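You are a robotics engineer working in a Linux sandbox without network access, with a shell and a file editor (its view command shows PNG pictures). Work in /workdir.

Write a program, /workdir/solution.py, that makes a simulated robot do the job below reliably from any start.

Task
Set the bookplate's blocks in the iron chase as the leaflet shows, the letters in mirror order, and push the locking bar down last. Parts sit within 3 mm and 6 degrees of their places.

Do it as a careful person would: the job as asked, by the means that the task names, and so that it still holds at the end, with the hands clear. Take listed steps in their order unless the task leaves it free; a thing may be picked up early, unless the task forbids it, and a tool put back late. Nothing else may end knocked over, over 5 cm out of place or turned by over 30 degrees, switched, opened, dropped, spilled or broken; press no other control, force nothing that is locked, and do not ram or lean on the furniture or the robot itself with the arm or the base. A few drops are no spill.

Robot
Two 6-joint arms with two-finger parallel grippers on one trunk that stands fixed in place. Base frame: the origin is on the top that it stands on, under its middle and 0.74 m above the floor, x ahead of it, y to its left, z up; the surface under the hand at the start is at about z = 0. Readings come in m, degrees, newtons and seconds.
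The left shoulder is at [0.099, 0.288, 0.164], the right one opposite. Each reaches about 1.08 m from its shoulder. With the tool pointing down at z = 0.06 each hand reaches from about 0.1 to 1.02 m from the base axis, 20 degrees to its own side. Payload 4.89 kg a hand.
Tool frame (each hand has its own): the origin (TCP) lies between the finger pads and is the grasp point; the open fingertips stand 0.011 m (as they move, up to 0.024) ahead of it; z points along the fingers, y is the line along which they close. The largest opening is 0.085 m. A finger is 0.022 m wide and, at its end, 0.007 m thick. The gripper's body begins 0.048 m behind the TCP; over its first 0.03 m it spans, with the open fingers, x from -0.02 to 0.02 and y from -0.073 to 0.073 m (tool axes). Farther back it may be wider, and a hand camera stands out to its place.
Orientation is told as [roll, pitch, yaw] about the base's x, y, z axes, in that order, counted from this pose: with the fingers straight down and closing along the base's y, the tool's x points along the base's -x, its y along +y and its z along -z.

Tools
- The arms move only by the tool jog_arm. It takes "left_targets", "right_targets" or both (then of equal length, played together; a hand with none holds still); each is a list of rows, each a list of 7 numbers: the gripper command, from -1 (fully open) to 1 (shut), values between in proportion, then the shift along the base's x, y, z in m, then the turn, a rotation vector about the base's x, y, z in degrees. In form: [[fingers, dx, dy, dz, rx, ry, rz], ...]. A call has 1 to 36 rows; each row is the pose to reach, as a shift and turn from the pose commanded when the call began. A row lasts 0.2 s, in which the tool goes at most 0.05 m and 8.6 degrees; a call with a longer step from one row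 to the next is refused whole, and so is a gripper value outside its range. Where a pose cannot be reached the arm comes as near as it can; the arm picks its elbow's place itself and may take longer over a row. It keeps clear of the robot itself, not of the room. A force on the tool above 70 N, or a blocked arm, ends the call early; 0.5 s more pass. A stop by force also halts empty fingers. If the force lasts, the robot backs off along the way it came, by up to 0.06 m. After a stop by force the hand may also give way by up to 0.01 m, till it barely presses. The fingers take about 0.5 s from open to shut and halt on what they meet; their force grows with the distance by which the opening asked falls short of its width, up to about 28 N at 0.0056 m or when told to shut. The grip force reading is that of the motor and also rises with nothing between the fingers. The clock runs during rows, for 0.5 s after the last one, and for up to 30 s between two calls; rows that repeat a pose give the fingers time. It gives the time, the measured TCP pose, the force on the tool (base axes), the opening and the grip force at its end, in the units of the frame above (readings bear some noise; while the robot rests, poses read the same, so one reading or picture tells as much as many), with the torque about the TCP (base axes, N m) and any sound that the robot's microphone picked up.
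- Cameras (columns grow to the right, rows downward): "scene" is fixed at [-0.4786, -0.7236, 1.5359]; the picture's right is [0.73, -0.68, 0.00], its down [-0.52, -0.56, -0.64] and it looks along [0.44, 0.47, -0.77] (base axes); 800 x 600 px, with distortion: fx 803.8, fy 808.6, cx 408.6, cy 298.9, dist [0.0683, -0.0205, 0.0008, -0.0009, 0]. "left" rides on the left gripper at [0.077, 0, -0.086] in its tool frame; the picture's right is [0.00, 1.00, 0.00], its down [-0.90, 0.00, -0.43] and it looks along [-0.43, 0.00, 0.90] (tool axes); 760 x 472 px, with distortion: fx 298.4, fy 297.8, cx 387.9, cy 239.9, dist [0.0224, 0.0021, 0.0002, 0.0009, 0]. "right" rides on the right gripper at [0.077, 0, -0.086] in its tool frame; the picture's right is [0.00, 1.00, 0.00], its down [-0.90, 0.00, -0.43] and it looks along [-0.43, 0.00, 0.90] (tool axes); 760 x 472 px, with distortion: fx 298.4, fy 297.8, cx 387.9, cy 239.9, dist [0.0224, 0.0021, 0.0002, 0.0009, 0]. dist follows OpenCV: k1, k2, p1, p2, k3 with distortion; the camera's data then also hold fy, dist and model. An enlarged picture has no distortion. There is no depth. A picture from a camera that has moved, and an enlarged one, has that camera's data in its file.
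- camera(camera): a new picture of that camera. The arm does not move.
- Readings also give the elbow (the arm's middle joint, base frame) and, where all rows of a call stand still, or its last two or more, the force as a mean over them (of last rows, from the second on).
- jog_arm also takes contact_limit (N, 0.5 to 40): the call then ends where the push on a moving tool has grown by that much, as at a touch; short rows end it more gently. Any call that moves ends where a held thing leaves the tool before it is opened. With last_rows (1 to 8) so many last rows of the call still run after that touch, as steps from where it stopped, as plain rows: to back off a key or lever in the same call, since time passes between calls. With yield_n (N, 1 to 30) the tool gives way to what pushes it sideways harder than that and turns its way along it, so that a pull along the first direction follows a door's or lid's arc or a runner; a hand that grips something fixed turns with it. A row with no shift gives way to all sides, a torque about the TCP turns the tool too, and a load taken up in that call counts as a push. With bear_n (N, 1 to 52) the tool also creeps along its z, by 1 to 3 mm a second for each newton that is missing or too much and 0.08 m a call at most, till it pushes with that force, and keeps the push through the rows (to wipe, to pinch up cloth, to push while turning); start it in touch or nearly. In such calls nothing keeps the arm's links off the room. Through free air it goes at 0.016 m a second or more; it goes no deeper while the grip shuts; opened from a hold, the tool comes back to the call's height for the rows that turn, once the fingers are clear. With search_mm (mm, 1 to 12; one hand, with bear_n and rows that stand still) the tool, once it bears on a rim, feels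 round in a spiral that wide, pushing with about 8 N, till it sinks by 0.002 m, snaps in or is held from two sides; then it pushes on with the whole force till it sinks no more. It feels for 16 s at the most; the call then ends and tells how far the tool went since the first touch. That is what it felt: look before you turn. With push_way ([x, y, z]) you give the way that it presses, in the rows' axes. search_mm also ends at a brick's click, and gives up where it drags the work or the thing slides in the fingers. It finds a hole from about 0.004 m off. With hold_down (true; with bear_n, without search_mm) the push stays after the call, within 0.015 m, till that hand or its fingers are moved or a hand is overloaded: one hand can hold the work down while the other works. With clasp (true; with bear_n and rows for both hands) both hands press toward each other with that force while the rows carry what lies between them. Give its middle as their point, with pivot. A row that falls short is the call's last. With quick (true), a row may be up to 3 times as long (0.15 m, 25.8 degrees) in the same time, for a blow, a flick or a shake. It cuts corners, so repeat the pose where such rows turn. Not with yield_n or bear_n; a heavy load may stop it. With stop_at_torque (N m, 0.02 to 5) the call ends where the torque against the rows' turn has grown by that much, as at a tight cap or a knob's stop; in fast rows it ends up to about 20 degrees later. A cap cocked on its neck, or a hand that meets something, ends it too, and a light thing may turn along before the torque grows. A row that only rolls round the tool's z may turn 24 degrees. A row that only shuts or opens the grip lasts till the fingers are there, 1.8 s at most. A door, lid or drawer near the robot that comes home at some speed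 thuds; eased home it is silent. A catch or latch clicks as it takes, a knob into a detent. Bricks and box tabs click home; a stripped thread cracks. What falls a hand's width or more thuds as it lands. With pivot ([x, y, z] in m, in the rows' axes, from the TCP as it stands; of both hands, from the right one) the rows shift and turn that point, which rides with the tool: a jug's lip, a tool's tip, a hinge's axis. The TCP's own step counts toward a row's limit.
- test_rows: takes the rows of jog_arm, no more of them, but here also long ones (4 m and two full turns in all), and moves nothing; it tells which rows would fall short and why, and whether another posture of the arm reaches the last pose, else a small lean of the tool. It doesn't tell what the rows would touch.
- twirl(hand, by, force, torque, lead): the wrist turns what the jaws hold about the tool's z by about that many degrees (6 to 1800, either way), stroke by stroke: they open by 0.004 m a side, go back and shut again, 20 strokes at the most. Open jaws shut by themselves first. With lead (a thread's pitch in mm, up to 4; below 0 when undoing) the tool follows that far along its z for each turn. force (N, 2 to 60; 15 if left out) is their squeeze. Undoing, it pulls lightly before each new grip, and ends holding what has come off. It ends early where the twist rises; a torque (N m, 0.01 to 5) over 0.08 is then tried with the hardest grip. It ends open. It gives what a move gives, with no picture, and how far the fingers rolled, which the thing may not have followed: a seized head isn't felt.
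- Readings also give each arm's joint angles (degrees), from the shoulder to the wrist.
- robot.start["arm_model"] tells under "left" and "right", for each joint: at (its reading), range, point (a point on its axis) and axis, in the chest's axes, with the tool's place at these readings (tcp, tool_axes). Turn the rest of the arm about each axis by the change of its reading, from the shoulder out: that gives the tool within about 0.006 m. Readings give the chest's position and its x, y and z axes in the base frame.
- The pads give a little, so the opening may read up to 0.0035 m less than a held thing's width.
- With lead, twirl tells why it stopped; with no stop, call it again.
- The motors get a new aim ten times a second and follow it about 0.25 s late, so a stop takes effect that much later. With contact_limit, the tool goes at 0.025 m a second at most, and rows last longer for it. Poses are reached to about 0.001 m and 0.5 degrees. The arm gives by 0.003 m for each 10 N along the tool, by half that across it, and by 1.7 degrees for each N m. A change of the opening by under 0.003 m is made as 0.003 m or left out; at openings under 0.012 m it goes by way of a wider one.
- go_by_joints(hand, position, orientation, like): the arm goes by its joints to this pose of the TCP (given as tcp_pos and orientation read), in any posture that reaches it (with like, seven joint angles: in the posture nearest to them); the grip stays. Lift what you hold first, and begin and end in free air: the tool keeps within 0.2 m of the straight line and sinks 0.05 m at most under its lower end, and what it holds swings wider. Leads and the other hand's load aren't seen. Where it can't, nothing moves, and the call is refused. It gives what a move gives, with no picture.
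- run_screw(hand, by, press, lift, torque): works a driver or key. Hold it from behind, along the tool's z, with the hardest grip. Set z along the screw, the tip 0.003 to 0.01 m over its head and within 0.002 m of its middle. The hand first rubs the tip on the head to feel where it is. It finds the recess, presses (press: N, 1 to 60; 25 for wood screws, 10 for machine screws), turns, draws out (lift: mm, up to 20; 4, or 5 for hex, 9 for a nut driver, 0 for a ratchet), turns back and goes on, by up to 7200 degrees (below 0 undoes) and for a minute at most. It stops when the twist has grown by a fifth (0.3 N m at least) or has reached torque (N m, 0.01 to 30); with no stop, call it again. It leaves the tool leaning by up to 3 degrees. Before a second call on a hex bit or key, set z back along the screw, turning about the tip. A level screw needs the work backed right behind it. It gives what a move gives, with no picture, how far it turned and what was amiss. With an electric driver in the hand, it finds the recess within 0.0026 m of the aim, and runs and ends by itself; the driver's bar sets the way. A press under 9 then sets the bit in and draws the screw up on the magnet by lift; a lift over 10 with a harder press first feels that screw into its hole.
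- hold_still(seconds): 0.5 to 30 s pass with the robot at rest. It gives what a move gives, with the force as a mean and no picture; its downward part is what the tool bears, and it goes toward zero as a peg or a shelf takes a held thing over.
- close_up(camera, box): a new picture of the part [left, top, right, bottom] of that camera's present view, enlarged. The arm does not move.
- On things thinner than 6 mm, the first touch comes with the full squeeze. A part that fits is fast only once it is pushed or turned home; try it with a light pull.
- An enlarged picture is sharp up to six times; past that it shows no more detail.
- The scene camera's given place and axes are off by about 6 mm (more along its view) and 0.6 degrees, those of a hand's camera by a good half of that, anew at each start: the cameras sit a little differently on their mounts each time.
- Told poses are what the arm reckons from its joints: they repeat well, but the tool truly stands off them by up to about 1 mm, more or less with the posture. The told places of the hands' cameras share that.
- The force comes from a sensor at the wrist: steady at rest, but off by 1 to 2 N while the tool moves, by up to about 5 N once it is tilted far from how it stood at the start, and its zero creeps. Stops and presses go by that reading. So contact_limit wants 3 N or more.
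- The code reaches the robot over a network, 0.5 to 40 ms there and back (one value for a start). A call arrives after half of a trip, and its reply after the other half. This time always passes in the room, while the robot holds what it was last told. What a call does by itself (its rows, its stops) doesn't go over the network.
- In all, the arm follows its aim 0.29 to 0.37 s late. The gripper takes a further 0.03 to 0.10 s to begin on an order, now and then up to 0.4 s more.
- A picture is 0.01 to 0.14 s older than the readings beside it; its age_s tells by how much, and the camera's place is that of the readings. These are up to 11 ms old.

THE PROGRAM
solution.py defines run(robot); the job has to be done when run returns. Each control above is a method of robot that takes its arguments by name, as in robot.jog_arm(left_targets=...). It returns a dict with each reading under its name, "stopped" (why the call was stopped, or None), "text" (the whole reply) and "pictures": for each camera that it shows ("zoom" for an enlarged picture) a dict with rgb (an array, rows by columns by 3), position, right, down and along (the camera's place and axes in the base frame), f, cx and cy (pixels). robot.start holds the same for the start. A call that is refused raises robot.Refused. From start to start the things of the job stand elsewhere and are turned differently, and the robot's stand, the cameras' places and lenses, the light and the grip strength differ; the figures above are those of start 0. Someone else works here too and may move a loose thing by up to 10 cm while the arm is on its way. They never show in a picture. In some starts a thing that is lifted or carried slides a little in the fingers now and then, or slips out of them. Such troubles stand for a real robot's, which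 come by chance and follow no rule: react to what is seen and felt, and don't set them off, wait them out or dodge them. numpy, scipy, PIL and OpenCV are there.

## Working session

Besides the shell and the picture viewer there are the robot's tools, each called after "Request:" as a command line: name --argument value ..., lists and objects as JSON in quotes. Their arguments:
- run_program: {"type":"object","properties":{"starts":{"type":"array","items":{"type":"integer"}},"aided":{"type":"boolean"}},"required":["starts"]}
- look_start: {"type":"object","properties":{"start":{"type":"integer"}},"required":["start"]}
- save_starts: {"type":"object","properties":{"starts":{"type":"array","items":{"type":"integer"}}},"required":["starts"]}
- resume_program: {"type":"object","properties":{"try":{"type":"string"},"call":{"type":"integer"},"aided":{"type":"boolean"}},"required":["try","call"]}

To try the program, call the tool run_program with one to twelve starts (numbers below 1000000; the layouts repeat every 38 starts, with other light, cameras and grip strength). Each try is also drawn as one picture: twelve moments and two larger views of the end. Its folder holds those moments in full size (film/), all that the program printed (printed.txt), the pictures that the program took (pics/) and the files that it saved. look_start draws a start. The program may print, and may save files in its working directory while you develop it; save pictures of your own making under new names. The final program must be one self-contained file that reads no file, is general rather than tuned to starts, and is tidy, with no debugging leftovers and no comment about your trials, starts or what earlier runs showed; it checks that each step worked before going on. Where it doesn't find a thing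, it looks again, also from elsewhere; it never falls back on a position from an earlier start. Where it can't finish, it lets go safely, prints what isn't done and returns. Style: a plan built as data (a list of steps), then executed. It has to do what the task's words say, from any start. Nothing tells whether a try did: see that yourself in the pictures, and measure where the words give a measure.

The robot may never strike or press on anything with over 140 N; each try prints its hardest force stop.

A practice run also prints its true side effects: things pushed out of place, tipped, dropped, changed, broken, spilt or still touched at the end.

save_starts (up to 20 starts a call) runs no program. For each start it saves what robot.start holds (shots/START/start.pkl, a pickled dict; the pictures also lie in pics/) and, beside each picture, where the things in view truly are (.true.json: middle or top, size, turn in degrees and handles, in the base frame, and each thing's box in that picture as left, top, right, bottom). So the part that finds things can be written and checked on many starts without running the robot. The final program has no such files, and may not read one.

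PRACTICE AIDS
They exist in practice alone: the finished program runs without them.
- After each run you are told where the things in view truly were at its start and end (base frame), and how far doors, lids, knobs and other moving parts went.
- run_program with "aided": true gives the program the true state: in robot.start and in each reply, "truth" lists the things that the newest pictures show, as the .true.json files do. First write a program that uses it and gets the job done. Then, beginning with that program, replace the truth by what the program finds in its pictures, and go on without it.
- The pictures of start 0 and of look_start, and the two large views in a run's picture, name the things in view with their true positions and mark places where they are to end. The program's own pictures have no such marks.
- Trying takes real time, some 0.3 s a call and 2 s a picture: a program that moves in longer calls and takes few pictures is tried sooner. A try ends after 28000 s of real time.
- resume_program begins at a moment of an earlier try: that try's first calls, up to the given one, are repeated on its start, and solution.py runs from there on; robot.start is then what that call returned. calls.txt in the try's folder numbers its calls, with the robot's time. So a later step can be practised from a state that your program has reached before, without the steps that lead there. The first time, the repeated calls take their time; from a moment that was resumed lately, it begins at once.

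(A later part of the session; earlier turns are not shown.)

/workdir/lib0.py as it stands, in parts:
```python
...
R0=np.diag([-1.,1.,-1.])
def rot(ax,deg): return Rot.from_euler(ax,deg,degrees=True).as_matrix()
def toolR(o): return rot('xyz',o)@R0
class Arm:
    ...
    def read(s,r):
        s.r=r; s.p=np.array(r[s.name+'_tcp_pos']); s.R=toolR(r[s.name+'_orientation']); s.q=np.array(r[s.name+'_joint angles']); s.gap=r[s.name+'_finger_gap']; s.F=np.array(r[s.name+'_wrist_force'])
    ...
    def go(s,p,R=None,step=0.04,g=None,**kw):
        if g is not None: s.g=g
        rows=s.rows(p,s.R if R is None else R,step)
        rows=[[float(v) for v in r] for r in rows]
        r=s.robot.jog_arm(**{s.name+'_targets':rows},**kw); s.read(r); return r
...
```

View /workdir/tmp/m.png

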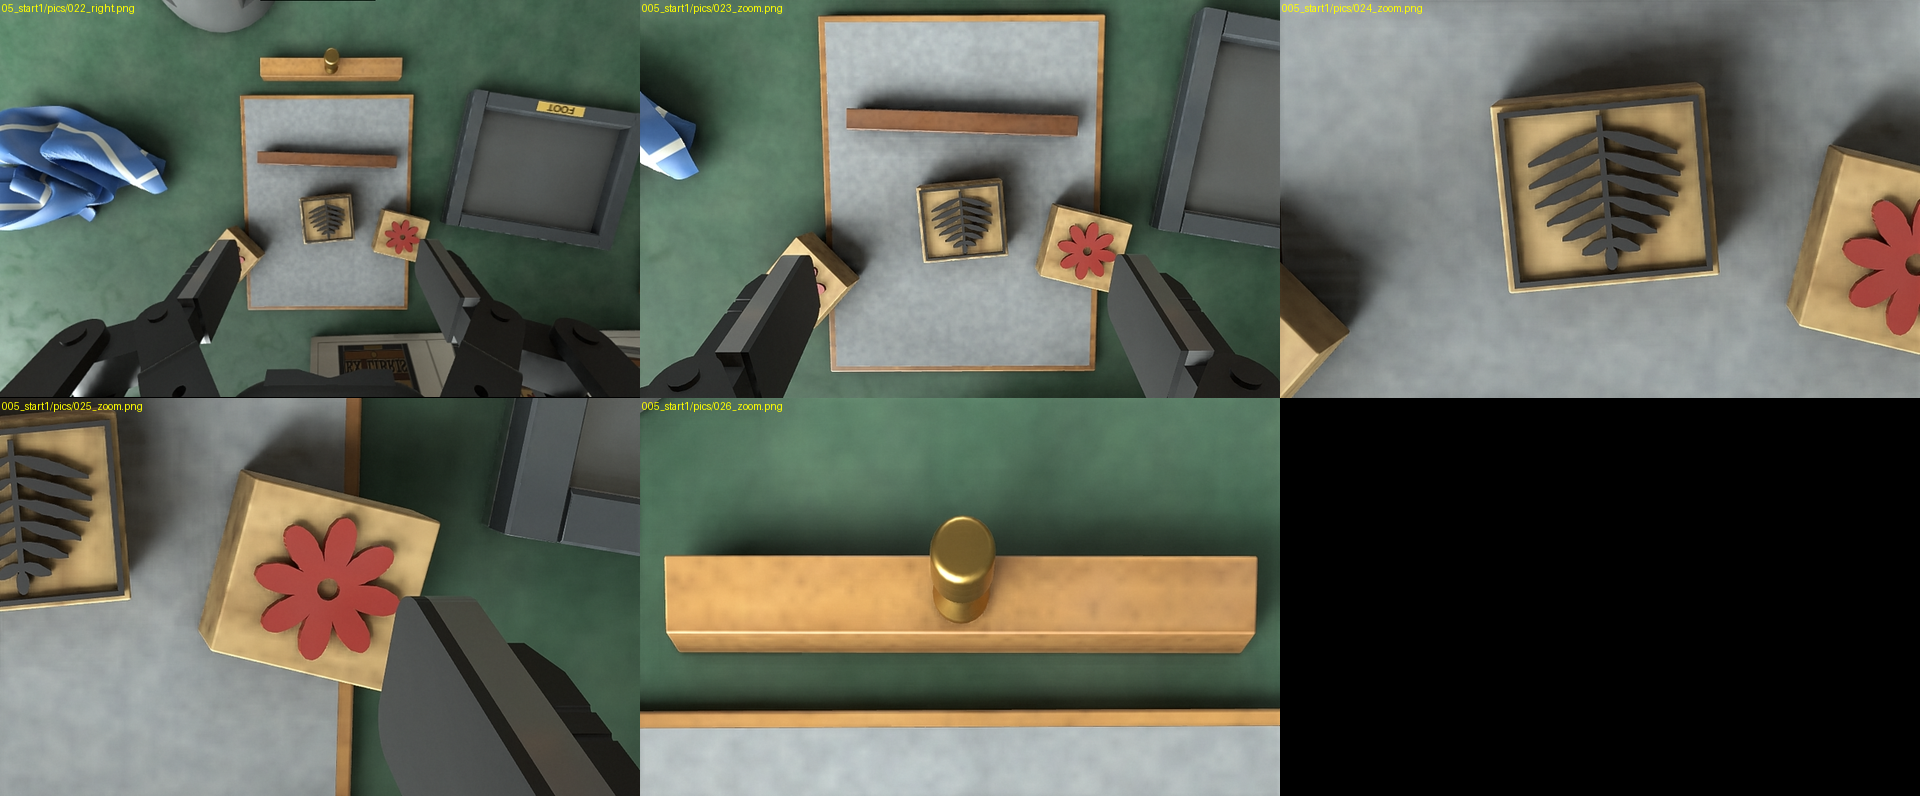

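Request:
save_starts --starts '[38,41,42,44,45,47,48,49,50,51,52,53,54,55,56,57,58,59,60,74]'

```text
shots/38: start.pkl, pics/000_scene.true.json, pics/000_right.true.json, pics/000_left.true.json
shots/41: start.pkl, pics/000_scene.true.json, pics/000_right.true.json, pics/000_left.true.json
shots/42: start.pkl, pics/000_scene.true.json, pics/000_right.true.json, pics/000_left.true.json
shots/44: start.pkl, pics/000_scene.true.json, pics/000_right.true.json, pics/000_left.true.json
shots/45: start.pkl, pics/000_scene.true.json, pics/000_right.true.json, pics/000_left.true.json
shots/47: start.pkl, pics/000_scene.true.json, pics/000_right.true.json, pics/000_left.true.json
shots/48: start.pkl, pics/000_scene.true.json, pics/000_right.true.json, pics/000_left.true.json
shots/49: start.pkl, pics/000_scene.true.json, pics/000_right.true.json, pics/000_left.true.json
shots/50: start.pkl, pics/000_scene.true.json, pics/000_right.true.json, pics/000_left.true.json
shots/51: start.pkl, pics/000_scene.true.json, pics/000_right.true.json, pics/000_left.true.json
shots/52: start.pkl, pics/000_scene.true.json, pics/000_right.true.json, pics/000_left.true.json
shots/53: start.pkl, pics/000_scene.true.json, pics/000_right.true.json, pics/000_left.true.json
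shots/54: start.pkl, pics/000_scene.true.json, pics/000_right.true.json, pics/000_left.true.json
shots/55: start.pkl, pics/000_scene.true.json, pics/000_right.true.json, pics/000_left.true.json
shots/56: start.pkl, pics/000_scene.true.json, pics/000_right.true.json, pics/000_left.true.json
shots/57: start.pkl, pics/000_scene.true.json, pics/000_right.true.json, pics/000_left.true.json
shots/58: start.pkl, pics/000_scene.true.json, pics/000_right.true.json, pics/000_left.true.json
shots/59: start.pkl, pics/000_scene.true.json, pics/000_right.true.json, pics/000_left.true.json
shots/60: start.pkl, pics/000_scene.true.json, pics/000_right.true.json, pics/000_left.true.json
shots/74: start.pkl, pics/000_scene.true.json, pics/000_right.true.json, pics/000_left.true.json
```

```bash
cd /workdir; cat > truthdb.py <<'E'
import json,glob,os,collections,numpy as np
def layout(l):
    seen={}
    for d in glob.glob('/workdir/shots/*'):
        s=int(os.path.basename(d))
        if s%38!=l: continue
        for f in glob.glob(d+'/pics/*.true.json'):
            for t in json.load(open(f))['things']:
                if not any(k[0]==t['name'] and np.linalg.norm(np.array(k[1])-t['centre'])<0.004 for k in seen): seen[(t['name'],tuple(t['centre']))]=t
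    return list(seen.values())
if __name__=='__main__':
  for l in range(38):
    T=layout(l); P=[t for t in T if 'board' not in t['name'] and 'leaflet' not in t['name']]
    near=[]
    for t in P:
        for b in ((0.06,0.42),(0.06,-0.42)):
            r=np.hypot(t['centre'][0]-b[0],t['centre'][1]-b[1])
            if r<0.2: near.append((t['name'].replace('letter ','').replace(' block',''),t['centre'][:2],round(r,3),t['yaw'],t['tilt']))
    print(l,len(P),str(near).replace('np.float64',''))
E
python3 truthdb.py
```

```text
0 15 [('blank space', [0.154, 0.251], (0.193), -26.0, 0), ('l', [0.206, 0.291], (0.195), 170.0, 0), ('i', [0.243, 0.342], (0.199), 121.0, 0)]
1 15 [('l', [0.144, 0.271], (0.171), -153.0, 0), ('locking bar', [0.178, -0.295], (0.172), 90.0, 0)]
2 15 [('locking bar', [0.181, -0.314], (0.161), -35.0, 5)]
3 15 [('l', [0.2, 0.399], (0.142), -29.0, 0), ('i', [0.14, 0.329], (0.121), -14.0, 0)]
4 14 [('locking bar', [0.182, -0.29], (0.178), -178.0, 4), ('blank space', [0.136, 0.242], (0.194), -153.0, 0), ('l', [0.221, 0.344], (0.178), -47.0, 0)]
5 15 [('l', [0.221, 0.401], (0.162), 163.0, 11), ('locking bar', [0.157, -0.28], (0.17), -20.0, 4)]
6 15 [('l', [0.196, 0.36], (0.149), -137.0, 21), ('locking bar', [0.164, -0.272], (0.181), 44.0, 4)]
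7 15 [('e', [0.254, 0.403], (0.195), 126.0, 90), ('blank space', [0.117, 0.27], (0.16), 81.0, 0), ('l', [0.226, 0.321], (0.193), 27.0, 0), ('i', [0.173, 0.287], (0.175), 178.0, 0), ('locking bar', [0.128, -0.278], (0.157), -116.0, 0)]
8 14 [('locking bar', [0.17, -0.294], (0.167), -71.0, 0)]
9 14 [('locking bar', [0.13, -0.301], (0.138), -31.0, 3)]
10 15 [('locking bar', [0.178, -0.28], (0.183), 41.0, 5), ('blank space', [0.165, 0.256], (0.195), -131.0, 0), ('i', [0.152, 0.372], (0.104), 118.0, 0)]
11 15 [('l', [0.239, 0.392], (0.181), 19.0, 18), ('i', [0.175, 0.386], (0.12), -11.0, 0), ('locking bar', [0.148, -0.244], (0.197), 77.0, 0)]
12 15 [('l', [0.097, 0.249], (0.175), 47.0, 0), ('i', [0.188, 0.296], (0.178), -137.0, 0), ('locking bar', [0.178, -0.313], (0.159), -84.0, 0)]
13 15 [('l', [0.242, 0.361], (0.191), 38.0, 0), ('i', [0.161, 0.393], (0.105), -155.0, 0), ('blank space', [0.132, 0.238], (0.196), 55.0, 0), ('locking bar', [0.159, -0.263], (0.186), -60.0, 0)]
14 15 [('l', [0.207, 0.393], (0.149), -160.0, 21), ('i', [0.222, 0.33], (0.185), 71.0, 0), ('locking bar', [0.164, -0.275], (0.178), -5.0, 4)]
15 14 [('locking bar', [0.09, -0.297], (0.127), -18.0, 4)]
16 14 [('locking bar', [0.152, -0.292], (0.158), -63.0, 0)]
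17 14 [('blank space', [0.144, 0.239], (0.2), -172.0, 0), ('l', [0.156, 0.384], (0.103), 0.0, 0), ('locking bar', [0.146, -0.25], (0.191), -31.0, 4)]
18 14 [('l', [0.194, 0.327], (0.163), 140.0, 20)]
19 14 [('l', [0.18, 0.301], (0.169), 2.0, 90)]
20 15 [('l', [0.202, 0.404], (0.143), -108.0, 90), ('i', [0.197, 0.336], (0.161), -77.0, 23)]
21 13 []
22 14 [('l', [0.127, 0.285], (0.151), 70.0, 0)]
23 15 [('l', [0.161, 0.324], (0.139), -100.0, 0), ('i', [0.233, 0.349], (0.187), -82.0, 90), ('i', [0.076, 0.248], (0.173), 148.0, 0), ('locking bar', [0.115, -0.266], (0.164), 10.0, 4)]
24 14 [('i', [0.235, 0.392], (0.177), 7.0, 18), ('locking bar', [0.126, -0.248], (0.184), -71.0, 0)]
25 14 [('i', [0.195, 0.297], (0.183), -145.0, 0), ('locking bar', [0.105, -0.295], (0.133), 163.0, 4)]
26 15 [('l', [0.227, 0.425], (0.167), 34.0, 0), ('i', [0.138, 0.327], (0.121), -166.0, 0), ('locking bar', [0.132, -0.237], (0.197), -125.0, 0)]
27 15 [('locking bar', [0.139, -0.25], (0.187), -171.0, 3)]
28 13 [('locking bar', [0.115, -0.301], (0.131), 171.0, 4)]
29 14 []
30 15 [('l', [0.132, 0.239], (0.195), 30.0, 0), ('locking bar', [0.212, -0.388], (0.155), 87.0, 0)]
31 15 [('blank space', [0.127, 0.263], (0.171), 74.0, 0), ('l', [0.23, 0.373], (0.176), 6.0, 0)]
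32 15 [('l', [0.234, 0.343], (0.19), -52.0, 0), ('i', [0.178, 0.342], (0.141), -15.0, 0)]
33 14 [('i', [0.181, 0.301], (0.17), -165.0, 0), ('locking bar', [0.162, -0.319], (0.144), 166.0, 4)]
34 15 [('l', [0.186, 0.375], (0.134), 50.0, 90), ('locking bar', [0.14, -0.26], (0.179), -94.0, 0)]
35 14 [('l', [0.161, 0.321], (0.141), 36.0, 0), ('i', [0.246, 0.347], (0.2), 63.0, 0)]
36 13 [('i', [0.147, 0.31], (0.14), 63.0, 24), ('locking bar', [0.117, -0.285], (0.147), -44.0, 5)]
37 14 [('l', [0.212, 0.391], (0.155), 4.0, 19)]
```

```bash
cd /workdir; cat > kin0.py <<'E'
class Kin:
    def __init__(s,robot,name):
        m=robot.start['arm_model'][name]; k=[0,1,3,4,5,6]
        A=np.array(robot.start['chest axes']).T; o=np.array(robot.start['chest position'])
        s.q0=np.radians(np.array(m['at'])[k]); s.lim=np.radians(np.array(m['range'])[k])
        s.pt=np.array(m['point'])[k]@A.T+o; ax=np.array(m['axis'])[k]@A.T; s.ax=ax/np.linalg.norm(ax,axis=1)[:,None]
        s.p=A@np.array(m['tcp'])+o; s.R=A@np.array(m['tool_axes']).T
    def fk(s,q):
        R=np.eye(3); t=np.zeros(3); P=[];X=[]
        for i in range(6):
            P.append(R@s.pt[i]+t); X.append(R@s.ax[i])
            Ri=Rot.from_rotvec(s.ax[i]*(q[i]-s.q0[i])).as_matrix()
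            t=t+R@(s.pt[i]-Ri@s.pt[i]); R=R@Ri
        return R@s.p+t,R@s.R,np.array(P),np.array(X)
E
cat lib0.py kin0.py > solution.py; cat >> solution.py <<'E'
def swing(a,deg):
    b=np.array([0.06,0.42 if a.name=='left' else -0.42,0]); n=int(abs(deg)/6)+1
    rows=[[a.g,*map(float,rot('z',deg*k/n)@(a.p-b)+b-a.p),0,0,deg*k/n] for k in range(1,n+1)]
    r=a.robot.jog_arm(**{a.name+'_targets':rows}); a.read(r); print(a.name,a.p,a.q,r['stopped'])
def probe(a,x,y,z,yaw,g,lean=(0,0)):
    R=rot('x',lean[0])@rot('y',lean[1])@rot('z',yaw)@R0
    w=list(map(float,Rot.from_matrix(R@a.R.T).as_rotvec(degrees=True)))
    p=np.array([x,y,z])
    rows=[[g,0,0,0,*w],[g,*map(float,p-a.p),*w]]
    r=a.robot.test_rows(**{a.name+'_targets':rows})
    print('P',a.name,x,y,z,yaw,g,lean,r['text'].replace('\n',' ')[:260])
def run(robot):
    L=Arm(robot,'left'); R=Arm(robot,'right')
    L.go([0.45,0.40,0.36]); R.go([0.45,-0.27,0.36])
    print(L.q)
    swing(L,150)
    R.go([0.33,0.0,0.3]); R.go([0.3,0.25,0.15],toolR([0,0,70])); print(R.p,R.q)
    robot.camera(camera='scene')
    for x,y in ((0.2,0.399),(0.156,0.384),(0.14,0.329),(0.076,0.248),(0.227,0.425),(0.161,0.324)):
        for yaw in (0,45,90,135,180,225):
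            for g in (-0.1,):
                probe(R,x,y,0.03,yaw,g)
    for g in (-1,0.5):
        probe(R,0.156,0.384,0.03,135,g)
    for l in (-10,-20,-30):
        probe(R,0.156,0.384,0.03,135,-0.1,(0,-l))
        probe(R,0.156,0.384,0.03,180,-0.1,(0,-l))
    robot.camera(camera='right')
    print('END')
E
```

```text
(no output)
```

Request:
run_program --starts '[17]'

```text
start 17: the program ran to its end; ended at 15 s after 51 calls; force stops 0; side effects: none; picture: runs/007_start17/film.png
truly, at the start (base frame, m): iron chase middle [0.283, 0.049, 0.009], turned -10.0 degrees; letter e block middle [0.353, 0.393, 0.017], turned 38.0 degrees; letter x block middle [0.449, 0.373, 0.02], turned 139.0 degrees; blank space block middle [0.144, 0.239, 0.01], turned -172.0 degrees; letter l block middle [0.156, 0.384, 0.012], turned 0.0 degrees; letter i block middle [0.284, 0.351, 0.02], turned -157.0 degrees; letter b block middle [0.459, 0.187, 0.017], turned 77.0 degrees; letter r block middle [0.388, 0.313, 0.02], turned 95.0 degrees; letter s block middle [0.411, 0.226, 0.02], turned 11.0 degrees; fern block middle [0.339, -0.149, 0.02], turned 105.0 degrees; flower block middle [0.441, -0.132, 0.02], turned -168.0 degrees; flower block middle [0.471, -0.226, 0.019], turned -114.0 degrees; spacing strip middle [0.296, -0.29, 0.015], turned -71.0 degrees; locking bar middle [0.146, -0.25, 0.024], turned -31.0 degrees; bookplate leaflet middle [0.589, 0.072, 0.133], turned -90.0 degrees; block board middle [0.334, -0.198, 0.004], turned -86.0 degrees
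truly, at the end (base frame, m): iron chase middle [0.283, 0.049, 0.009], turned -10.0 degrees; letter e block middle [0.353, 0.393, 0.017], turned 38.0 degrees; letter x block middle [0.449, 0.373, 0.02], turned 139.0 degrees; blank space block middle [0.144, 0.239, 0.01], turned -172.0 degrees; letter l block middle [0.156, 0.384, 0.012], turned 0.0 degrees; letter i block middle [0.284, 0.351, 0.02], turned -157.0 degrees; letter b block middle [0.459, 0.187, 0.017], turned 77.0 degrees; letter r block middle [0.388, 0.313, 0.02], turned 95.0 degrees; letter i block middle [0.128, 0.317, 0.012], turned 67.0 degrees; letter s block middle [0.411, 0.226, 0.02], turned 11.0 degrees; fern block middle [0.339, -0.149, 0.02], turned 105.0 degrees; flower block middle [0.441, -0.132, 0.02], turned -168.0 degrees; flower block middle [0.471, -0.226, 0.019], turned -114.0 degrees; spacing strip middle [0.296, -0.29, 0.015], turned -71.0 degrees; locking bar middle [0.146, -0.25, 0.024], turned -31.0 degrees; type board middle [0.331, 0.283, 0.004], turned -91.0 degrees
et the robot's body; short by 0.029 m and 0.0 degrees; no clear posture reaches the last pose from here)
P right 0.161 0.324 0.03 90 -0.1 (0, 0) right hand would fall short: row 2 (row 2: the arm would meet the robot's body; short by 0.019 m and 0.0 degrees; no clear posture reaches the last pose from here)
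P right 0.161 0.324 0.03 135 -0.1 (0, 0) every row is in reach
P right 0.161 0.324 0.03 180 -0.1 (0, 0) right hand would fall short: row 2 (row 2: the arm would meet the robot's body; short by 0.005 m and 0.0 degrees; no clear posture reaches the last pose from here; it does with the tool turned by [15.0, 0.0, 0.0] degrees about the base axes)
P right 0.161 0.324 0.03 225 -0.1 (0, 0) right hand would fall short: row 2 (row 2: the arm would meet the robot's body; short by 0.029 m and 0.0 degrees; no clear posture reaches the last pose from here)
P right 0.156 0.384 0.03 135 -1 (0, 0) right hand would fall short: row 2 (row 2: the arm would meet the other arm; short by 0.042 m and 0.0 degrees; no clear posture reaches the last pose from here)
P right 0.156 0.384 0.03 135 0.5 (0, 0) right hand would fall short: row 2 (row 2: the arm would meet the other arm; short by 0.042 m and 0.0 degrees; no clear posture reaches the last pose from here)
P right 0.156 0.384 0.03 135 -0.1 (0, 10) right hand would fall short: row 2 (row 2: the arm would meet the robot's body; short by 0.026 m and 0.0 degrees; no clear posture reaches the last pose from here)
P right 0.156 0.384 0.03 180 -0.1 (0, 10) right hand would fall short: row 2 (row 2: the arm would meet the robot's body; short by 0.03 m and 0.0 degrees; no clear posture reaches the last pose from here)
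P right 0.156 0.384 0.03 135 -0.1 (0, 20) right hand would fall short: row 2 (row 2: the arm would meet the robot's body; short by 0.026 m and 0.0 degrees; no clear posture reaches the last pose from here)
P right 0.156 0.384 0.03 180 -0.1 (0, 20) right hand would fall short: row 2 (row 2: the arm would meet the robot's body; short by 0.032 m and 0.0 degrees; no clear posture reaches the last pose from here)
P right 0.156 0.384 0.03 135 -0.1 (0, 30) right hand would fall short: row 2 (row 2: the arm would meet the robot's body; short by 0.024 m and 0.0 degrees; no clear posture reaches the last pose from here)
P right 0.156 0.384 0.03 180 -0.1 (0, 30) right hand would fall short: row 2 (row 2: the arm would meet the robot's body; short by 0.033 m and 0.0 degrees; no clear posture reaches the last pose from here)
END
```

```bash
cd /workdir; cat > fmtp.py <<'E'
import sys,re
for l in open(sys.argv[1]):
    l=l.strip()
    l=re.sub(r'(right|left) hand would fall short: row \d+ \(','',l).replace('the arm would meet ','').replace('no clear posture reaches the last pose from here','NP').replace('every row is in reach','OK').replace(' m and 0.0 degrees','').replace('it does with the tool turned by','lean').replace('degrees about the base axes','')
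    print(l[:170])
E
python3 fmtp.py runs/007_start17/printed.txt; ls runs/007_start17/pics
```

```text
[-17.2 -17.1   0.  102.4  85.5  89.8 -17.2]
left [-0.2671  0.633   0.3597] [-167.2  -17.1    0.   102.5   85.5   89.6  -17.2] None
[0.3003 0.2505 0.1494] [ 59.4  32.8   0.   76.4 109.   90.  -10.4]
P right 0.2 0.399 0.03 0 -0.1 (0, 0) row 2: the other arm; short by 0.05; NP; lean [0.0, 30.0, 0.0] )
P right 0.2 0.399 0.03 45 -0.1 (0, 0) row 2: the robot's body; short by 0.026; NP)
P right 0.2 0.399 0.03 90 -0.1 (0, 0) row 2: the robot's body; short by 0.023; NP)
P right 0.2 0.399 0.03 135 -0.1 (0, 0) OK
P right 0.2 0.399 0.03 180 -0.1 (0, 0) OK
P right 0.2 0.399 0.03 225 -0.1 (0, 0) row 2: the robot's body; short by 0.024; NP)
P right 0.156 0.384 0.03 0 -0.1 (0, 0) row 2: the other arm; short by 0.068; NP)
P right 0.156 0.384 0.03 45 -0.1 (0, 0) row 2: the robot's body; short by 0.057; NP)
P right 0.156 0.384 0.03 90 -0.1 (0, 0) row 2: the robot's body; short by 0.06; NP)
P right 0.156 0.384 0.03 135 -0.1 (0, 0) row 2: the other arm; short by 0.042; NP)
P right 0.156 0.384 0.03 180 -0.1 (0, 0) row 2: the other arm; short by 0.039; NP)
P right 0.156 0.384 0.03 225 -0.1 (0, 0) row 2: the robot's body; short by 0.057; NP)
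P right 0.14 0.329 0.03 0 -0.1 (0, 0) row 2: the robot's body; short by 0.021; NP)
P right 0.14 0.329 0.03 45 -0.1 (0, 0) row 2: the robot's body; short by 0.05; NP)
P right 0.14 0.329 0.03 90 -0.1 (0, 0) row 2: the robot's body; short by 0.03; NP)
P right 0.14 0.329 0.03 135 -0.1 (0, 0) row 2: the other arm; short by 0.013; NP; lean [0.0, 15.0, 0.0] )
P right 0.14 0.329 0.03 180 -0.1 (0, 0) row 2: the robot's body; short by 0.021; NP)
P right 0.14 0.329 0.03 225 -0.1 (0, 0) row 2: the robot's body; short by 0.05; NP)
P right 0.076 0.248 0.03 0 -0.1 (0, 0) OK
P right 0.076 0.248 0.03 45 -0.1 (0, 0) OK
P right 0.076 0.248 0.03 90 -0.1 (0, 0) OK
P right 0.076 0.248 0.03 135 -0.1 (0, 0) OK
P right 0.076 0.248 0.03 180 -0.1 (0, 0) OK
P right 0.076 0.248 0.03 225 -0.1 (0, 0) OK
P right 0.227 0.425 0.03 0 -0.1 (0, 0) row 2: the other arm; short by 0.035; NP; lean [11.0, 11.0, 0.0] )
P right 0.227 0.425 0.03 45 -0.1 (0, 0) OK
P right 0.227 0.425 0.03 90 -0.1 (0, 0) row 2: the robot's body; short by 0.018; NP; lean [11.0, 11.0, 0.0] )
P right 0.227 0.425 0.03 135 -0.1 (0, 0) OK
P right 0.227 0.425 0.03 180 -0.1 (0, 0) OK
P right 0.227 0.425 0.03 225 -0.1 (0, 0) OK
P right 0.161 0.324 0.03 0 -0.1 (0, 0) row 2: the robot's body; short by 0.005; NP; lean [0.0, 15.0, 0.0] )
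P right 0.161 0.324 0.03 45 -0.1 (0, 0) row 2: the robot's body; short by 0.029; NP)
P right 0.161 0.324 0.03 90 -0.1 (0, 0) row 2: the robot's body; short by 0.019; NP)
P right 0.161 0.324 0.03 135 -0.1 (0, 0) OK
P right 0.161 0.324 0.03 180 -0.1 (0, 0) row 2: the robot's body; short by 0.005; NP; lean [15.0, 0.0, 0.0] )
P right 0.161 0.324 0.03 225 -0.1 (0, 0) row 2: the robot's body; short by 0.029; NP)
P right 0.156 0.384 0.03 135 -1 (0, 0) row 2: the other arm; short by 0.042; NP)
P right 0.156 0.384 0.03 135 0.5 (0, 0) row 2: the other arm; short by 0.042; NP)
P right 0.156 0.384 0.03 135 -0.1 (0, 10) row 2: the robot's body; short by 0.026; NP)
P right 0.156 0.384 0.03 180 -0.1 (0, 10) row 2: the robot's body; short by 0.03; NP)
P right 0.156 0.384 0.03 135 -0.1 (0, 20) row 2: the robot's body; short by 0.026; NP)
P right 0.156 0.384 0.03 180 -0.1 (0, 20) row 2: the robot's body; short by 0.032; NP)
P right 0.156 0.384 0.03 135 -0.1 (0, 30) row 2: the robot's body; short by 0.024; NP)
P right 0.156 0.384 0.03 180 -0.1 (0, 30) row 2: the robot's body; short by 0.033; NP)
END
000_left.json
000_left.png
000_right.json
000_right.png
000_scene.json
000_scene.png
007_scene.json
007_scene.png
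052_right.json
052_right.png
```

View /workdir/runs/007_start17/film.png

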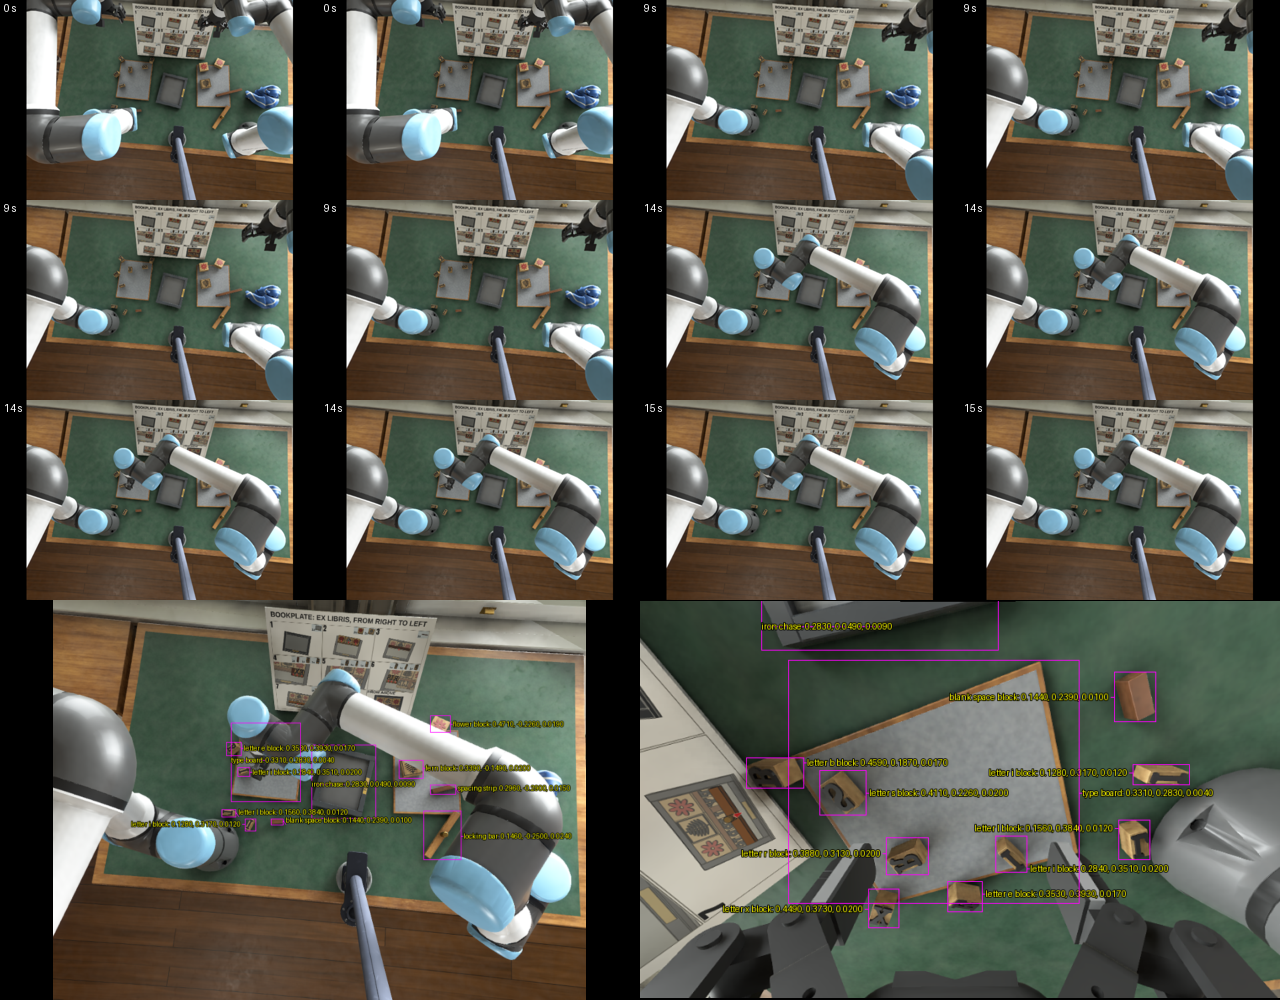

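```bash
cd /workdir; cat lib0.py kin0.py > solution.py; cat >> solution.py <<'E'
import re
def probe(a,az,z,yaw,lean,b=(0.06,0.42,0)):
    b=np.array(b); A=rot('z',az)
    R=A@rot('y',lean)@rot('z',180+yaw)@R0
    w=list(map(float,Rot.from_matrix(R@a.R.T).as_rotvec(degrees=True)))
    p0=b+A@[0.22,0,z]; p1=b+A@[0.04,0,z]
    rows=[[a.g,0,0,0,*w],[a.g,*map(float,p0-a.p),*w],[a.g,*map(float,p1-a.p),*w]]
    t=a.robot.test_rows(**{a.name+'_targets':rows})['text']
    m=re.search(r'row (\d): the arm would meet the (\w+).*?short by ([\d.]+) m',t)
    if not m: return '???'+t[:100]
    return '%s%s%3d'%('' if m[1]=='3' else 'r'+m[1],m[2][0],round(1000*(0.04+float(m[3]))))
def run(robot):
    R=Arm(robot,'right')
    R.go([0.33,0.28,0.12],toolR([0,0,150]))
    for g in (-1,-0.1,0.4,1):
        R.go(R.p,g=g); R.go(R.p); R.go(R.p)
        print('gap',R.gap)
        for lean in (0,15,30,45):
            print(' lean',lean,[probe(R,-25,0.025,yaw,lean) for yaw in (-90,-60,-30,0,20)])
    for z in (0.015,0.04,0.06,0.1):
        print('z',z,[probe(R,-25,z,0,l) for l in (15,30,45)])
    for az in (-90,-70,-50,0):
        print('az',az,[probe(R,az,0.025,0,l) for l in (0,15,30,45)])
    print(' '*1200)
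E
```

```text
(no output)
```

Request:
resume_program --try "007_start17" --call 6

```text
start 17: the program ran to its end; ended at 32 s after 121 calls; force stops 0; side effects: none; picture: runs/008_start17/film.png
truly, at the start (base frame, m): iron chase middle [0.283, 0.049, 0.009], turned -10.0 degrees; letter e block middle [0.353, 0.393, 0.017], turned 38.0 degrees; letter x block middle [0.449, 0.373, 0.02], turned 139.0 degrees; blank space block middle [0.144, 0.239, 0.01], turned -172.0 degrees; letter l block middle [0.156, 0.384, 0.012], turned 0.0 degrees; letter i block middle [0.284, 0.351, 0.02], turned -157.0 degrees; letter b block middle [0.459, 0.187, 0.017], turned 77.0 degrees; letter r block middle [0.388, 0.313, 0.02], turned 95.0 degrees; letter s block middle [0.411, 0.226, 0.02], turned 11.0 degrees; fern block middle [0.339, -0.149, 0.02], turned 105.0 degrees; flower block middle [0.441, -0.132, 0.02], turned -168.0 degrees; flower block middle [0.471, -0.226, 0.019], turned -114.0 degrees; spacing strip middle [0.296, -0.29, 0.015], turned -71.0 degrees; locking bar middle [0.146, -0.25, 0.024], turned -31.0 degrees; bookplate leaflet middle [0.589, 0.072, 0.133], turned -90.0 degrees; block board middle [0.334, -0.198, 0.004], turned -86.0 degrees
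truly, at the end (base frame, m): iron chase middle [0.283, 0.049, 0.009], turned -10.0 degrees; letter e block middle [0.353, 0.393, 0.017], turned 38.0 degrees; letter x block middle [0.449, 0.373, 0.02], turned 139.0 degrees; blank space block middle [0.144, 0.239, 0.01], turned -172.0 degrees; letter l block middle [0.156, 0.384, 0.012], turned 0.0 degrees; letter i block middle [0.284, 0.351, 0.02], turned -157.0 degrees; letter b block middle [0.459, 0.187, 0.017], turned 77.0 degrees; letter r block middle [0.388, 0.313, 0.02], turned 95.0 degrees; letter i block middle [0.128, 0.317, 0.012], turned 67.0 degrees; letter s block middle [0.411, 0.226, 0.02], turned 11.0 degrees; fern block middle [0.339, -0.149, 0.02], turned 105.0 degrees; flower block middle [0.441, -0.132, 0.02], turned -168.0 degrees; flower block middle [0.471, -0.226, 0.019], turned -114.0 degrees; spacing strip middle [0.296, -0.29, 0.015], turned -71.0 degrees; type board middle [0.331, 0.283, 0.004], turned -91.0 degrees; bookplate leaflet middle [0.589, 0.072, 0.133], turned -90.0 degrees
gap 0.0853
 lean 0 ['r171', 'r168', 'o137', 'o134', 'o136']
 lean 15 ['r152', 'r152', 'r130', 'o105', 'r120']
 lean 30 ['r144', 'r144', 'r131', 'r103', 'r120']
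 lean 45 ['r137', 'r138', 'r129', 'r102', 'r122']
gap 0.0472
 lean 0 ['r157', 'r157', 'o134', 'o134', 'o136']
 lean 15 ['r143', 'r143', 'r126', 'o107', 'r116']
 lean 30 ['r131', 'r133', 'r122', 'r106', 'r113']
 lean 45 ['r130', 'r131', 'r124', 'r106', 'r116']
gap 0.0252
 lean 0 ['r152', 'r151', 'o134', 'o134', 'o136']
 lean 15 ['r136', 'r134', 'r123', 'o106', 'r115']
 lean 30 ['r122', 'r122', 'r115', 'r105', 'r107']
 lean 45 ['r122', 'r122', 'r116', 'r105', 'r107']
gap 0.0
 lean 0 ['r148', 'r147', 'o134', 'o134', 'o136']
 lean 15 ['r127', 'r127', 'r119', 'o105', 'r110']
 lean 30 ['r113', 'r112', 'r109', 'r100', 'r102']
 lean 45 ['r103', 'r102', 'r103', 'r100', 'r 99']
z 0.015 ['o105', 'r 99', 'r 93']
z 0.04 ['o109', 'r110', 'r116']
z 0.06 ['o110', 'r115', 'r117']
z 0.1 ['o109', 'r 98', 'r100']
az -90 ['o131', 'r108', 'r2r 46', 'r2r 48']
az -70 ['o131', 'r110', 'r109', 'r109']
az -50 ['o131', 'r113', 'r113', 'r112']
az 0 ['r145', 'r113', 'r112', '???right hand would fall short: row 2, 3 (row 2: joint 3 at its end (1 is at the shoulder); short by 0.']
```

```bash
cd /workdir; mkdir -p src; cat > src/a_base.py <<'E'
import math
import re
from dataclasses import dataclass, field

import cv2
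import numpy as np
from scipy import ndimage
from scipy.spatial.transform import Rotation

MM = 0.001
X, Y, Z = np.eye(3)
TOOL_DOWN = np.diag([-1.0, 1.0, -1.0])


class Trouble(Exception):
    """A step did not work."""


# ----------------------------------------------------------------------------------------------
# Geometry
# ----------------------------------------------------------------------------------------------

def unit(v):
    return np.asarray(v, float) / np.linalg.norm(v)


def turn(axis, degrees):
    """Rotation matrix about an axis."""
    return cv2.Rodrigues(unit(axis) * math.radians(degrees))[0]


def rotvec(matrix):
    return Rotation.from_matrix(matrix).as_rotvec()


def angle_between(a, b):
    return math.degrees(math.acos(np.clip(unit(a) @ unit(b), -1, 1)))


def heading(v):
    return math.degrees(math.atan2(v[1], v[0]))


def wrap(degrees, period=360):
    return (degrees + period / 2) % period - period / 2


class Pose:
    """A rigid placement: position p and axes R (as columns)."""

    def __init__(self, p=(0, 0, 0), R=None):
        self.p = np.array(p, float)
        self.R = np.eye(3) if R is None else np.array(R, float)

    def __matmul__(self, other):
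        return Pose(self.R @ other.p + self.p, self.R @ other.R)

    def __call__(self, points):
        return np.asarray(points) @ self.R.T + self.p

    def inv(self):
        return Pose(-self.R.T @ self.p, self.R.T)

    def shifted(self, by):
        return Pose(self.p + by, self.R)

    def nudged(self, step):
        """Moved by a shift and a rotation vector, both in its own axes."""
        return self @ Pose(step[:3], cv2.Rodrigues(np.array(step[3:6], float))[0])

    def degrees_to(self, other):
        return math.degrees(np.linalg.norm(rotvec(other.R @ self.R.T)))

    def between(self, other, share):
        spin = cv2.Rodrigues(rotvec(other.R @ self.R.T) * share)[0]
        return Pose(self.p + (other.p - self.p) * share, spin @ self.R)

    @property
    def yaw(self):
        return heading(self.R[:, 0])

    @property
    def tilt(self):
        return angle_between(self.R[:, 2], Z)


class Chain:
    """Forward and inverse kinematics of one arm, from the robot's own arm model."""

    JOINTS = [0, 1, 3, 4, 5, 6]

    def __init__(self, start, side):
        model = start["arm_model"][side]
        chest = Pose(start["chest position"], np.array(start["chest axes"]).T)
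        self.home = np.radians(model["at"])[self.JOINTS]
        self.range = np.radians(model["range"])[self.JOINTS]
        self.points = chest(model["point"])[self.JOINTS]
        self.axes = np.array([unit(chest.R @ model["axis"][j]) for j in self.JOINTS])
        axes = Rotation.from_matrix(np.array(model["tool_axes"]).T).as_matrix()
        self.tool = chest @ Pose(model["tcp"], axes)
        self.base = self.points[0] * [1, 1, 0]

    def forward(self, q):
        """The tool's pose, and a point and the axis of every joint."""
        R, t, points, axes = np.eye(3), np.zeros(3), [], []
        for point, axis, angle in zip(self.points, self.axes, q - self.home):
            points.append(R @ point + t)
            axes.append(R @ axis)
            R = R @ cv2.Rodrigues(axis * angle)[0]
            t = points[-1] - R @ point
        return Pose(t, R) @ self.tool, np.array(points), np.array(axes)

    def solve(self, goal, near=None):
        """Joint angles for a tool pose, in the arm's usual posture or near a given one."""
        if near is None:
            q = self.home.copy()
            swing = wrap(heading(goal.p - self.base) - heading(self.tool.p - self.base))
            q[0] += math.radians(swing) * self.axes[0][2]
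            pose, _, axes = self.forward(q)
            roll = rotvec(goal.R @ pose.R.T) @ axes[5]
            q[5] += roll
        else:
            q = near.copy()
        for _ in range(40):
            pose, points, axes = self.forward(q)
            error = np.r_[goal.p - pose.p, 0.3 * rotvec(goal.R @ pose.R.T)]
            if np.linalg.norm(error) < 2e-5:
                break
            jacobian = np.c_[np.cross(axes, pose.p - points), 0.3 * axes].T
            step = np.linalg.solve(jacobian.T @ jacobian + 1e-5 * np.eye(6), jacobian.T @ error)
            q += step * min(1.0, 0.5 / np.abs(step).max())
        else:
            return None
        if near is None:
            q[5] = math.radians(wrap(math.degrees(q[5])))
        spare = np.radians([2, 2, 8, 3, 3, 3])
        inside = np.all(q > self.range[:, 0] + spare) and np.all(q < self.range[:, 1] - spare)
        return q if inside and math.sin(q[4]) > 0.25 else None
E
cat > src/b_arm.py <<'E'


# ----------------------------------------------------------------------------------------------
# Arms and their cameras
# ----------------------------------------------------------------------------------------------

FULL_OPENING = 0.085
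CAMERA = Pose([0.077, 0, -0.086], np.array([[0, 1, 0], unit([-0.903, 0, -0.43]),
                                            unit([-0.43, 0, 0.903])]).T)
SIGHT = unit([-0.14, 0, 0.99])  # a line of sight, in tool axes, that passes clear of the fingers


class View:
    """An undistorted picture with the place of the hand camera that took it."""

    def __init__(self, picture, arm):
        self.rgb = np.asarray(picture["rgb"], np.float32)
        self.f = picture["f"]
        self.centre = np.array([picture["cx"], picture["cy"]], float)
        axes = np.array([picture["right"], picture["down"], picture["along"]]).T
        self.told = Pose(picture["position"], Rotation.from_matrix(axes).as_matrix())
        self.arm = arm
        self.tool = arm.pose

    @property
    def pose(self):
        return self.told @ self.arm.mount_error

    def project(self, points):
        local = self.pose.inv()(points)
        return local[..., :2] / np.maximum(local[..., 2:], 1e-3) * self.f + self.centre


class Arm:
    """One arm: its readings, its moves and its camera."""

    def __init__(self, robot, side):
        self.robot, self.side = robot, side
        self.chain = Chain(robot.start, side)
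        self.lens = robot.start["pictures"][side]
        self.mount_error = Pose()
        self.fingers = -1.0
        self.read(robot.start)
        self.aim = self.pose

    def read(self, reply):
        axes = Rotation.from_euler("xyz", reply[self.side + "_orientation"], degrees=True)
        self.pose = Pose(reply[self.side + "_tcp_pos"], axes.as_matrix() @ TOOL_DOWN)
        self.q = np.radians(reply[self.side + "_joint angles"])[Chain.JOINTS]
        self.gap = reply[self.side + "_finger_gap"]
        self.force = np.array(reply[self.side + "_wrist_force"])
        self.reply = reply

    def rows(self, poses):
        """Rows for a list of poses; the turn runs on smoothly beyond half a turn."""
        rows, last = [], np.zeros(3)
        for pose in poses:
            spin = np.degrees(rotvec(pose.R @ self.aim.R.T))
            if spin.any():
                spin = min((spin + k * 360 * unit(spin) for k in (-1, 0, 1)),
                           key=lambda s: np.linalg.norm(s - last))
            last = spin
            rows.append([float(v) for v in (self.fingers, *(pose.p - self.aim.p), *spin)])
        return {self.side + "_targets": rows}

    def play(self, poses, **options):
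        """Runs through the poses, one a row. Returns why the move was stopped, or None."""
        poses = list(poses)
        while poses:
            count = 0
            while count < min(36, len(poses)) and self.aim.degrees_to(poses[count]) < 170:
                count += 1
            self.read(self.robot.jog_arm(**self.rows(poses[:count]), **options))
            self.aim, poses = poses[count - 1], poses[count:]
            stopped = self.reply["stopped"]
            if not stopped and "would" not in self.reply["text"]:
                continue
            self.aim = self.pose
            return stopped or "fell short"
        return None

    @staticmethod
    def line(start, goal, step=0.04):
        """Poses along a straight line."""
        count = max(1, math.ceil(max(np.linalg.norm(goal.p - start.p) / step,
                                     start.degrees_to(goal) / 8)))
        return [start.between(goal, k / count) for k in range(1, count + 1)]

    def sweep(self, start, q_start, q_goal):
        """Poses along a straight line in the joints, which keeps the wrist within its range."""
        offset = start.p - self.chain.forward(q_start)[0].p
        count = 1
        while True:
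            shares = np.linspace(0, 1, count + 1)
            poses = [self.chain.forward(q_start + s * (q_goal - q_start))[0]
                     .shifted(offset * (1 - s)) for s in shares]
            poses[0] = start
            longest = max(max(np.linalg.norm(a.p - b.p) / 0.045, a.degrees_to(b) / 8.2)
                          for a, b in zip(poses, poses[1:]))
            if longest <= 1:
                return poses[1:]
            count = max(count + 1, int(count * longest))

    def looking(self, target, eye, yaw):
        """The tool pose that puts the camera at eye, with the target in clear sight."""
        axes = turn(Z, yaw) @ TOOL_DOWN
        ray, wanted = axes @ SIGHT, unit(np.asarray(target) - eye)
        if angle_between(ray, wanted) > 0.01:
            axes = turn(np.cross(ray, wanted), angle_between(ray, wanted)) @ axes
        return Pose(eye - axes @ CAMERA.p, axes)

    def picture(self, target, span):
        """An enlarged picture about a point, at least span high there."""
        local = (self.pose @ CAMERA).inv()(target)
        height, width = self.lens["rgb"].shape[:2]
        f = self.lens["f"]
        middle = local[:2] / local[2] * f + [self.lens["cx"], self.lens["cy"]]
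        stretch = np.linalg.norm(local) / local[2]
        half = np.clip(span / 2 * f / local[2] * stretch, height / 12, height / 2)
        half = np.array([half * width / height, half])
        middle = np.clip(middle, half, [width, height] - half)
        box = [int(round(v)) for v in (*(middle - half), *(middle + half))]
        reply = self.robot.close_up(camera=self.side, box=box)
        return View(reply["pictures"]["zoom"], self)
E
cat > src/x_collect.py <<'E'

import pickle
def goto(a, pose, settle=1):
    q = a.chain.solve(pose)
    if q is None: print('no ik', pose.p); return False
    path = a.sweep(a.aim, a.q, q)[:-1] + [pose] * (1 + settle)
    s = a.play(path)
    err = np.linalg.norm(a.pose.p - pose.p)
    if s or err > 0.002: print('goto', s, err, pose.p, a.reply['text'][-300:]); a.aim = a.pose
    return True
LOG = []
def shot(a, tag, target, span):
    orig = a.robot.close_up
    v = a.picture(target, span)
    LOG.append(dict(tag=tag, side=a.side, rgb=v.rgb.astype(np.uint8), f=v.f, c=v.centre, told=(v.told.p, v.told.R), tool=(a.pose.p, a.pose.R), q=a.q, gap=a.gap, target=np.array(target)))
class Spy:
    def __init__(s, robot): s.r = robot; s.start = robot.start; s.truth = {}; s.note(robot.start)
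    def note(s, rep):
        for t in rep.get('truth') or []: s.truth[(t['name'], tuple(np.round(t['centre'][:2], 2)))] = t
        return rep
    def __getattr__(s, n): return lambda **k: s.note(getattr(s.r, n)(**k))
def run(robot):
    robot = Spy(robot)
    arms = {n: Arm(robot, n) for n in ('left', 'right')}
    for a in arms.values():
        s = 1 if a.side == 'left' else -1
        a.play(a.line(a.aim, a.aim.shifted([0, 0, max(0.01, 0.34 - a.aim.p[2])])))
        goto(a, Pose([0.42, s * 0.45, 0.34], TOOL_DOWN))
    for a in arms.values():
        s = 1 if a.side == 'left' else -1
        for tgt, eye in (((0.40, s * .25, 0), (0.31, s * .25, 0.42)), ((0.16, s * .25, 0), (0.30, s * .2, 0.40))):
            goto(a, a.looking(tgt, np.array(eye), 0)); shot(a, 'survey', tgt, 0.38)
        robot.camera(camera=a.side)
        T = list(robot.truth.values())
        ch = [t for t in T if t['name'] == 'iron chase'][0]; c = np.array(ch['centre'])
        for k, (yaw, h, d) in enumerate(((-135, .30, .0), (-45, .22, .08), (45, .30, .12), (135, .22, .0))):
            yaw = yaw - s * 40
            eye = c + [0, 0, h] + turn(Z, yaw) @ [-d, 0, 0]
            if goto(a, a.looking(c, eye, yaw)):
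                if k == 0:
                    p0 = a.pose.p; a.read(robot.hold_still(seconds=1)); print('settle', (p0 - a.aim.p) / MM, (a.pose.p - a.aim.p) / MM)
                shot(a, 'chase', c, 0.22)
        done = []
        for t in sorted(T, key=lambda t: t['centre'][0]):
            c = np.array(t['centre'])
            if c[1] * s < 0 or any(w in t['name'] for w in ('chase', 'board', 'leaflet')): continue
            if any(np.linalg.norm(c - d) < 0.01 for d in done): continue
            done.append(c)
            out = c - a.chain.base; out[2] = 0; r = np.linalg.norm(out); out /= r
            side = np.cross(Z, out)
            mid = c + out * max(0.0, 0.27 - r) + [0, 0, 0.26]
            mid[0] = min(mid[0], 0.40)
            for e in (-1, 1):
                eye = mid + e * 0.07 * side
                if goto(a, a.looking(c, eye, heading(out))): shot(a, t['name'], c, 0.19 if max(t['size']) > 0.1 else 0.10)
        goto(a, Pose([0.42, s * 0.45, 0.34], TOOL_DOWN))
    pickle.dump(dict(log=LOG, truth=list(robot.truth.values())), open('data.pkl', 'wb'))
    print(' ' * 1500)
E
cat src/a_base.py src/b_arm.py src/x_collect.py > solution.py
```

```text
(no output)
```

Request:
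run_program --starts '[20]' --aided true

```text
start 20: the program crashed; ended at 101 s after 79 calls; force stops 0; side effects: none; picture: runs/009_start20/film.png
truly, at the start (base frame, m): iron chase middle [0.3, 0.022, 0.009], turned -98.0 degrees; letter e block middle [0.399, 0.168, 0.017], turned 155.0 degrees; letter x block middle [0.417, 0.376, 0.02], turned 180.0 degrees; blank space block middle [0.214, 0.263, 0.018], turned 10.0 degrees; letter l block middle [0.202, 0.404, 0.009], turned -108.0 degrees; letter i block middle [0.38, 0.235, 0.02], turned -33.0 degrees; letter b block middle [0.322, 0.342, 0.02], turned 48.0 degrees; letter r block middle [0.289, 0.41, 0.011], turned 71.0 degrees; letter i block middle [0.197, 0.336, 0.017], turned -77.0 degrees; letter s block middle [0.344, 0.185, 0.02], turned -36.0 degrees; fern block middle [0.478, -0.283, 0.018], turned 118.0 degrees; flower block middle [0.423, -0.177, 0.02], turned 78.0 degrees; flower block middle [0.386, -0.309, 0.018], turned 105.0 degrees; spacing strip middle [0.28, -0.2, 0.015], turned -92.0 degrees; locking bar middle [0.25, -0.338, 0.01], turned -4.0 degrees; bookplate leaflet middle [0.599, -0.001, 0.133], turned -91.0 degrees
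truly, at the end (base frame, m): iron chase middle [0.3, 0.022, 0.009], turned -98.0 degrees; letter e block middle [0.399, 0.168, 0.017], turned 155.0 degrees; letter x block middle [0.417, 0.376, 0.02], turned 180.0 degrees; blank space block middle [0.214, 0.263, 0.018], turned 10.0 degrees; letter l block middle [0.202, 0.404, 0.009], turned -108.0 degrees; letter i block middle [0.38, 0.235, 0.02], turned -33.0 degrees; letter b block middle [0.322, 0.342, 0.02], turned 48.0 degrees; letter r block middle [0.289, 0.41, 0.011], turned 71.0 degrees; letter i block middle [0.197, 0.336, 0.017], turned -77.0 degrees; letter s block middle [0.344, 0.185, 0.02], turned -36.0 degrees; fern block middle [0.478, -0.283, 0.018], turned 118.0 degrees; flower block middle [0.423, -0.177, 0.02], turned 78.0 degrees; flower block middle [0.386, -0.309, 0.018], turned 105.0 degrees; spacing strip middle [0.28, -0.2, 0.015], turned -92.0 degrees; locking bar middle [0.25, -0.338, 0.01], turned -4.0 degrees; duster middle [0.297, -0.496, 0.023], its own corners [[0.353, -0.487, 0.001], [0.3, -0.584, 0.008], [0.256, -0.582, 0.001], [0.313, -0.388, 0.009]], 19% lying open
settle [-0.44466831 -0.30463351  0.33439124] [-0.34466831 -0.20463351  0.43439124]
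settle [-0.00463351  0.25533169  0.63439124] [-0.00463351  0.05533169  0.53439124]
Traceback (most recent call last):
  File "solution.py", line 317, in run
    if goto(a, a.looking(c, eye, heading(out))): shot(a, t['name'], c, 0.19 if max(t['size']) > 0.1 else 0.10)
                                                                                   ~^^^^^^^^
KeyError: 'size'
```

```bash
cd /workdir; d=$(ls -d runs/*start20 | tail -1); ls $d; head -c 2500 $d/printed.txt
```

```text
calls.txt
film
film.png
pics
printed.txt
solution.py
settle [-0.44466831 -0.30463351  0.33439124] [-0.34466831 -0.20463351  0.43439124]
settle [-0.00463351  0.25533169  0.63439124] [-0.00463351  0.05533169  0.53439124]
Traceback (most recent call last):
  File "solution.py", line 317, in run
    if goto(a, a.looking(c, eye, heading(out))): shot(a, t['name'], c, 0.19 if max(t['size']) > 0.1 else 0.10)
                                                                                   ~^^^^^^^^
KeyError: 'size'
```

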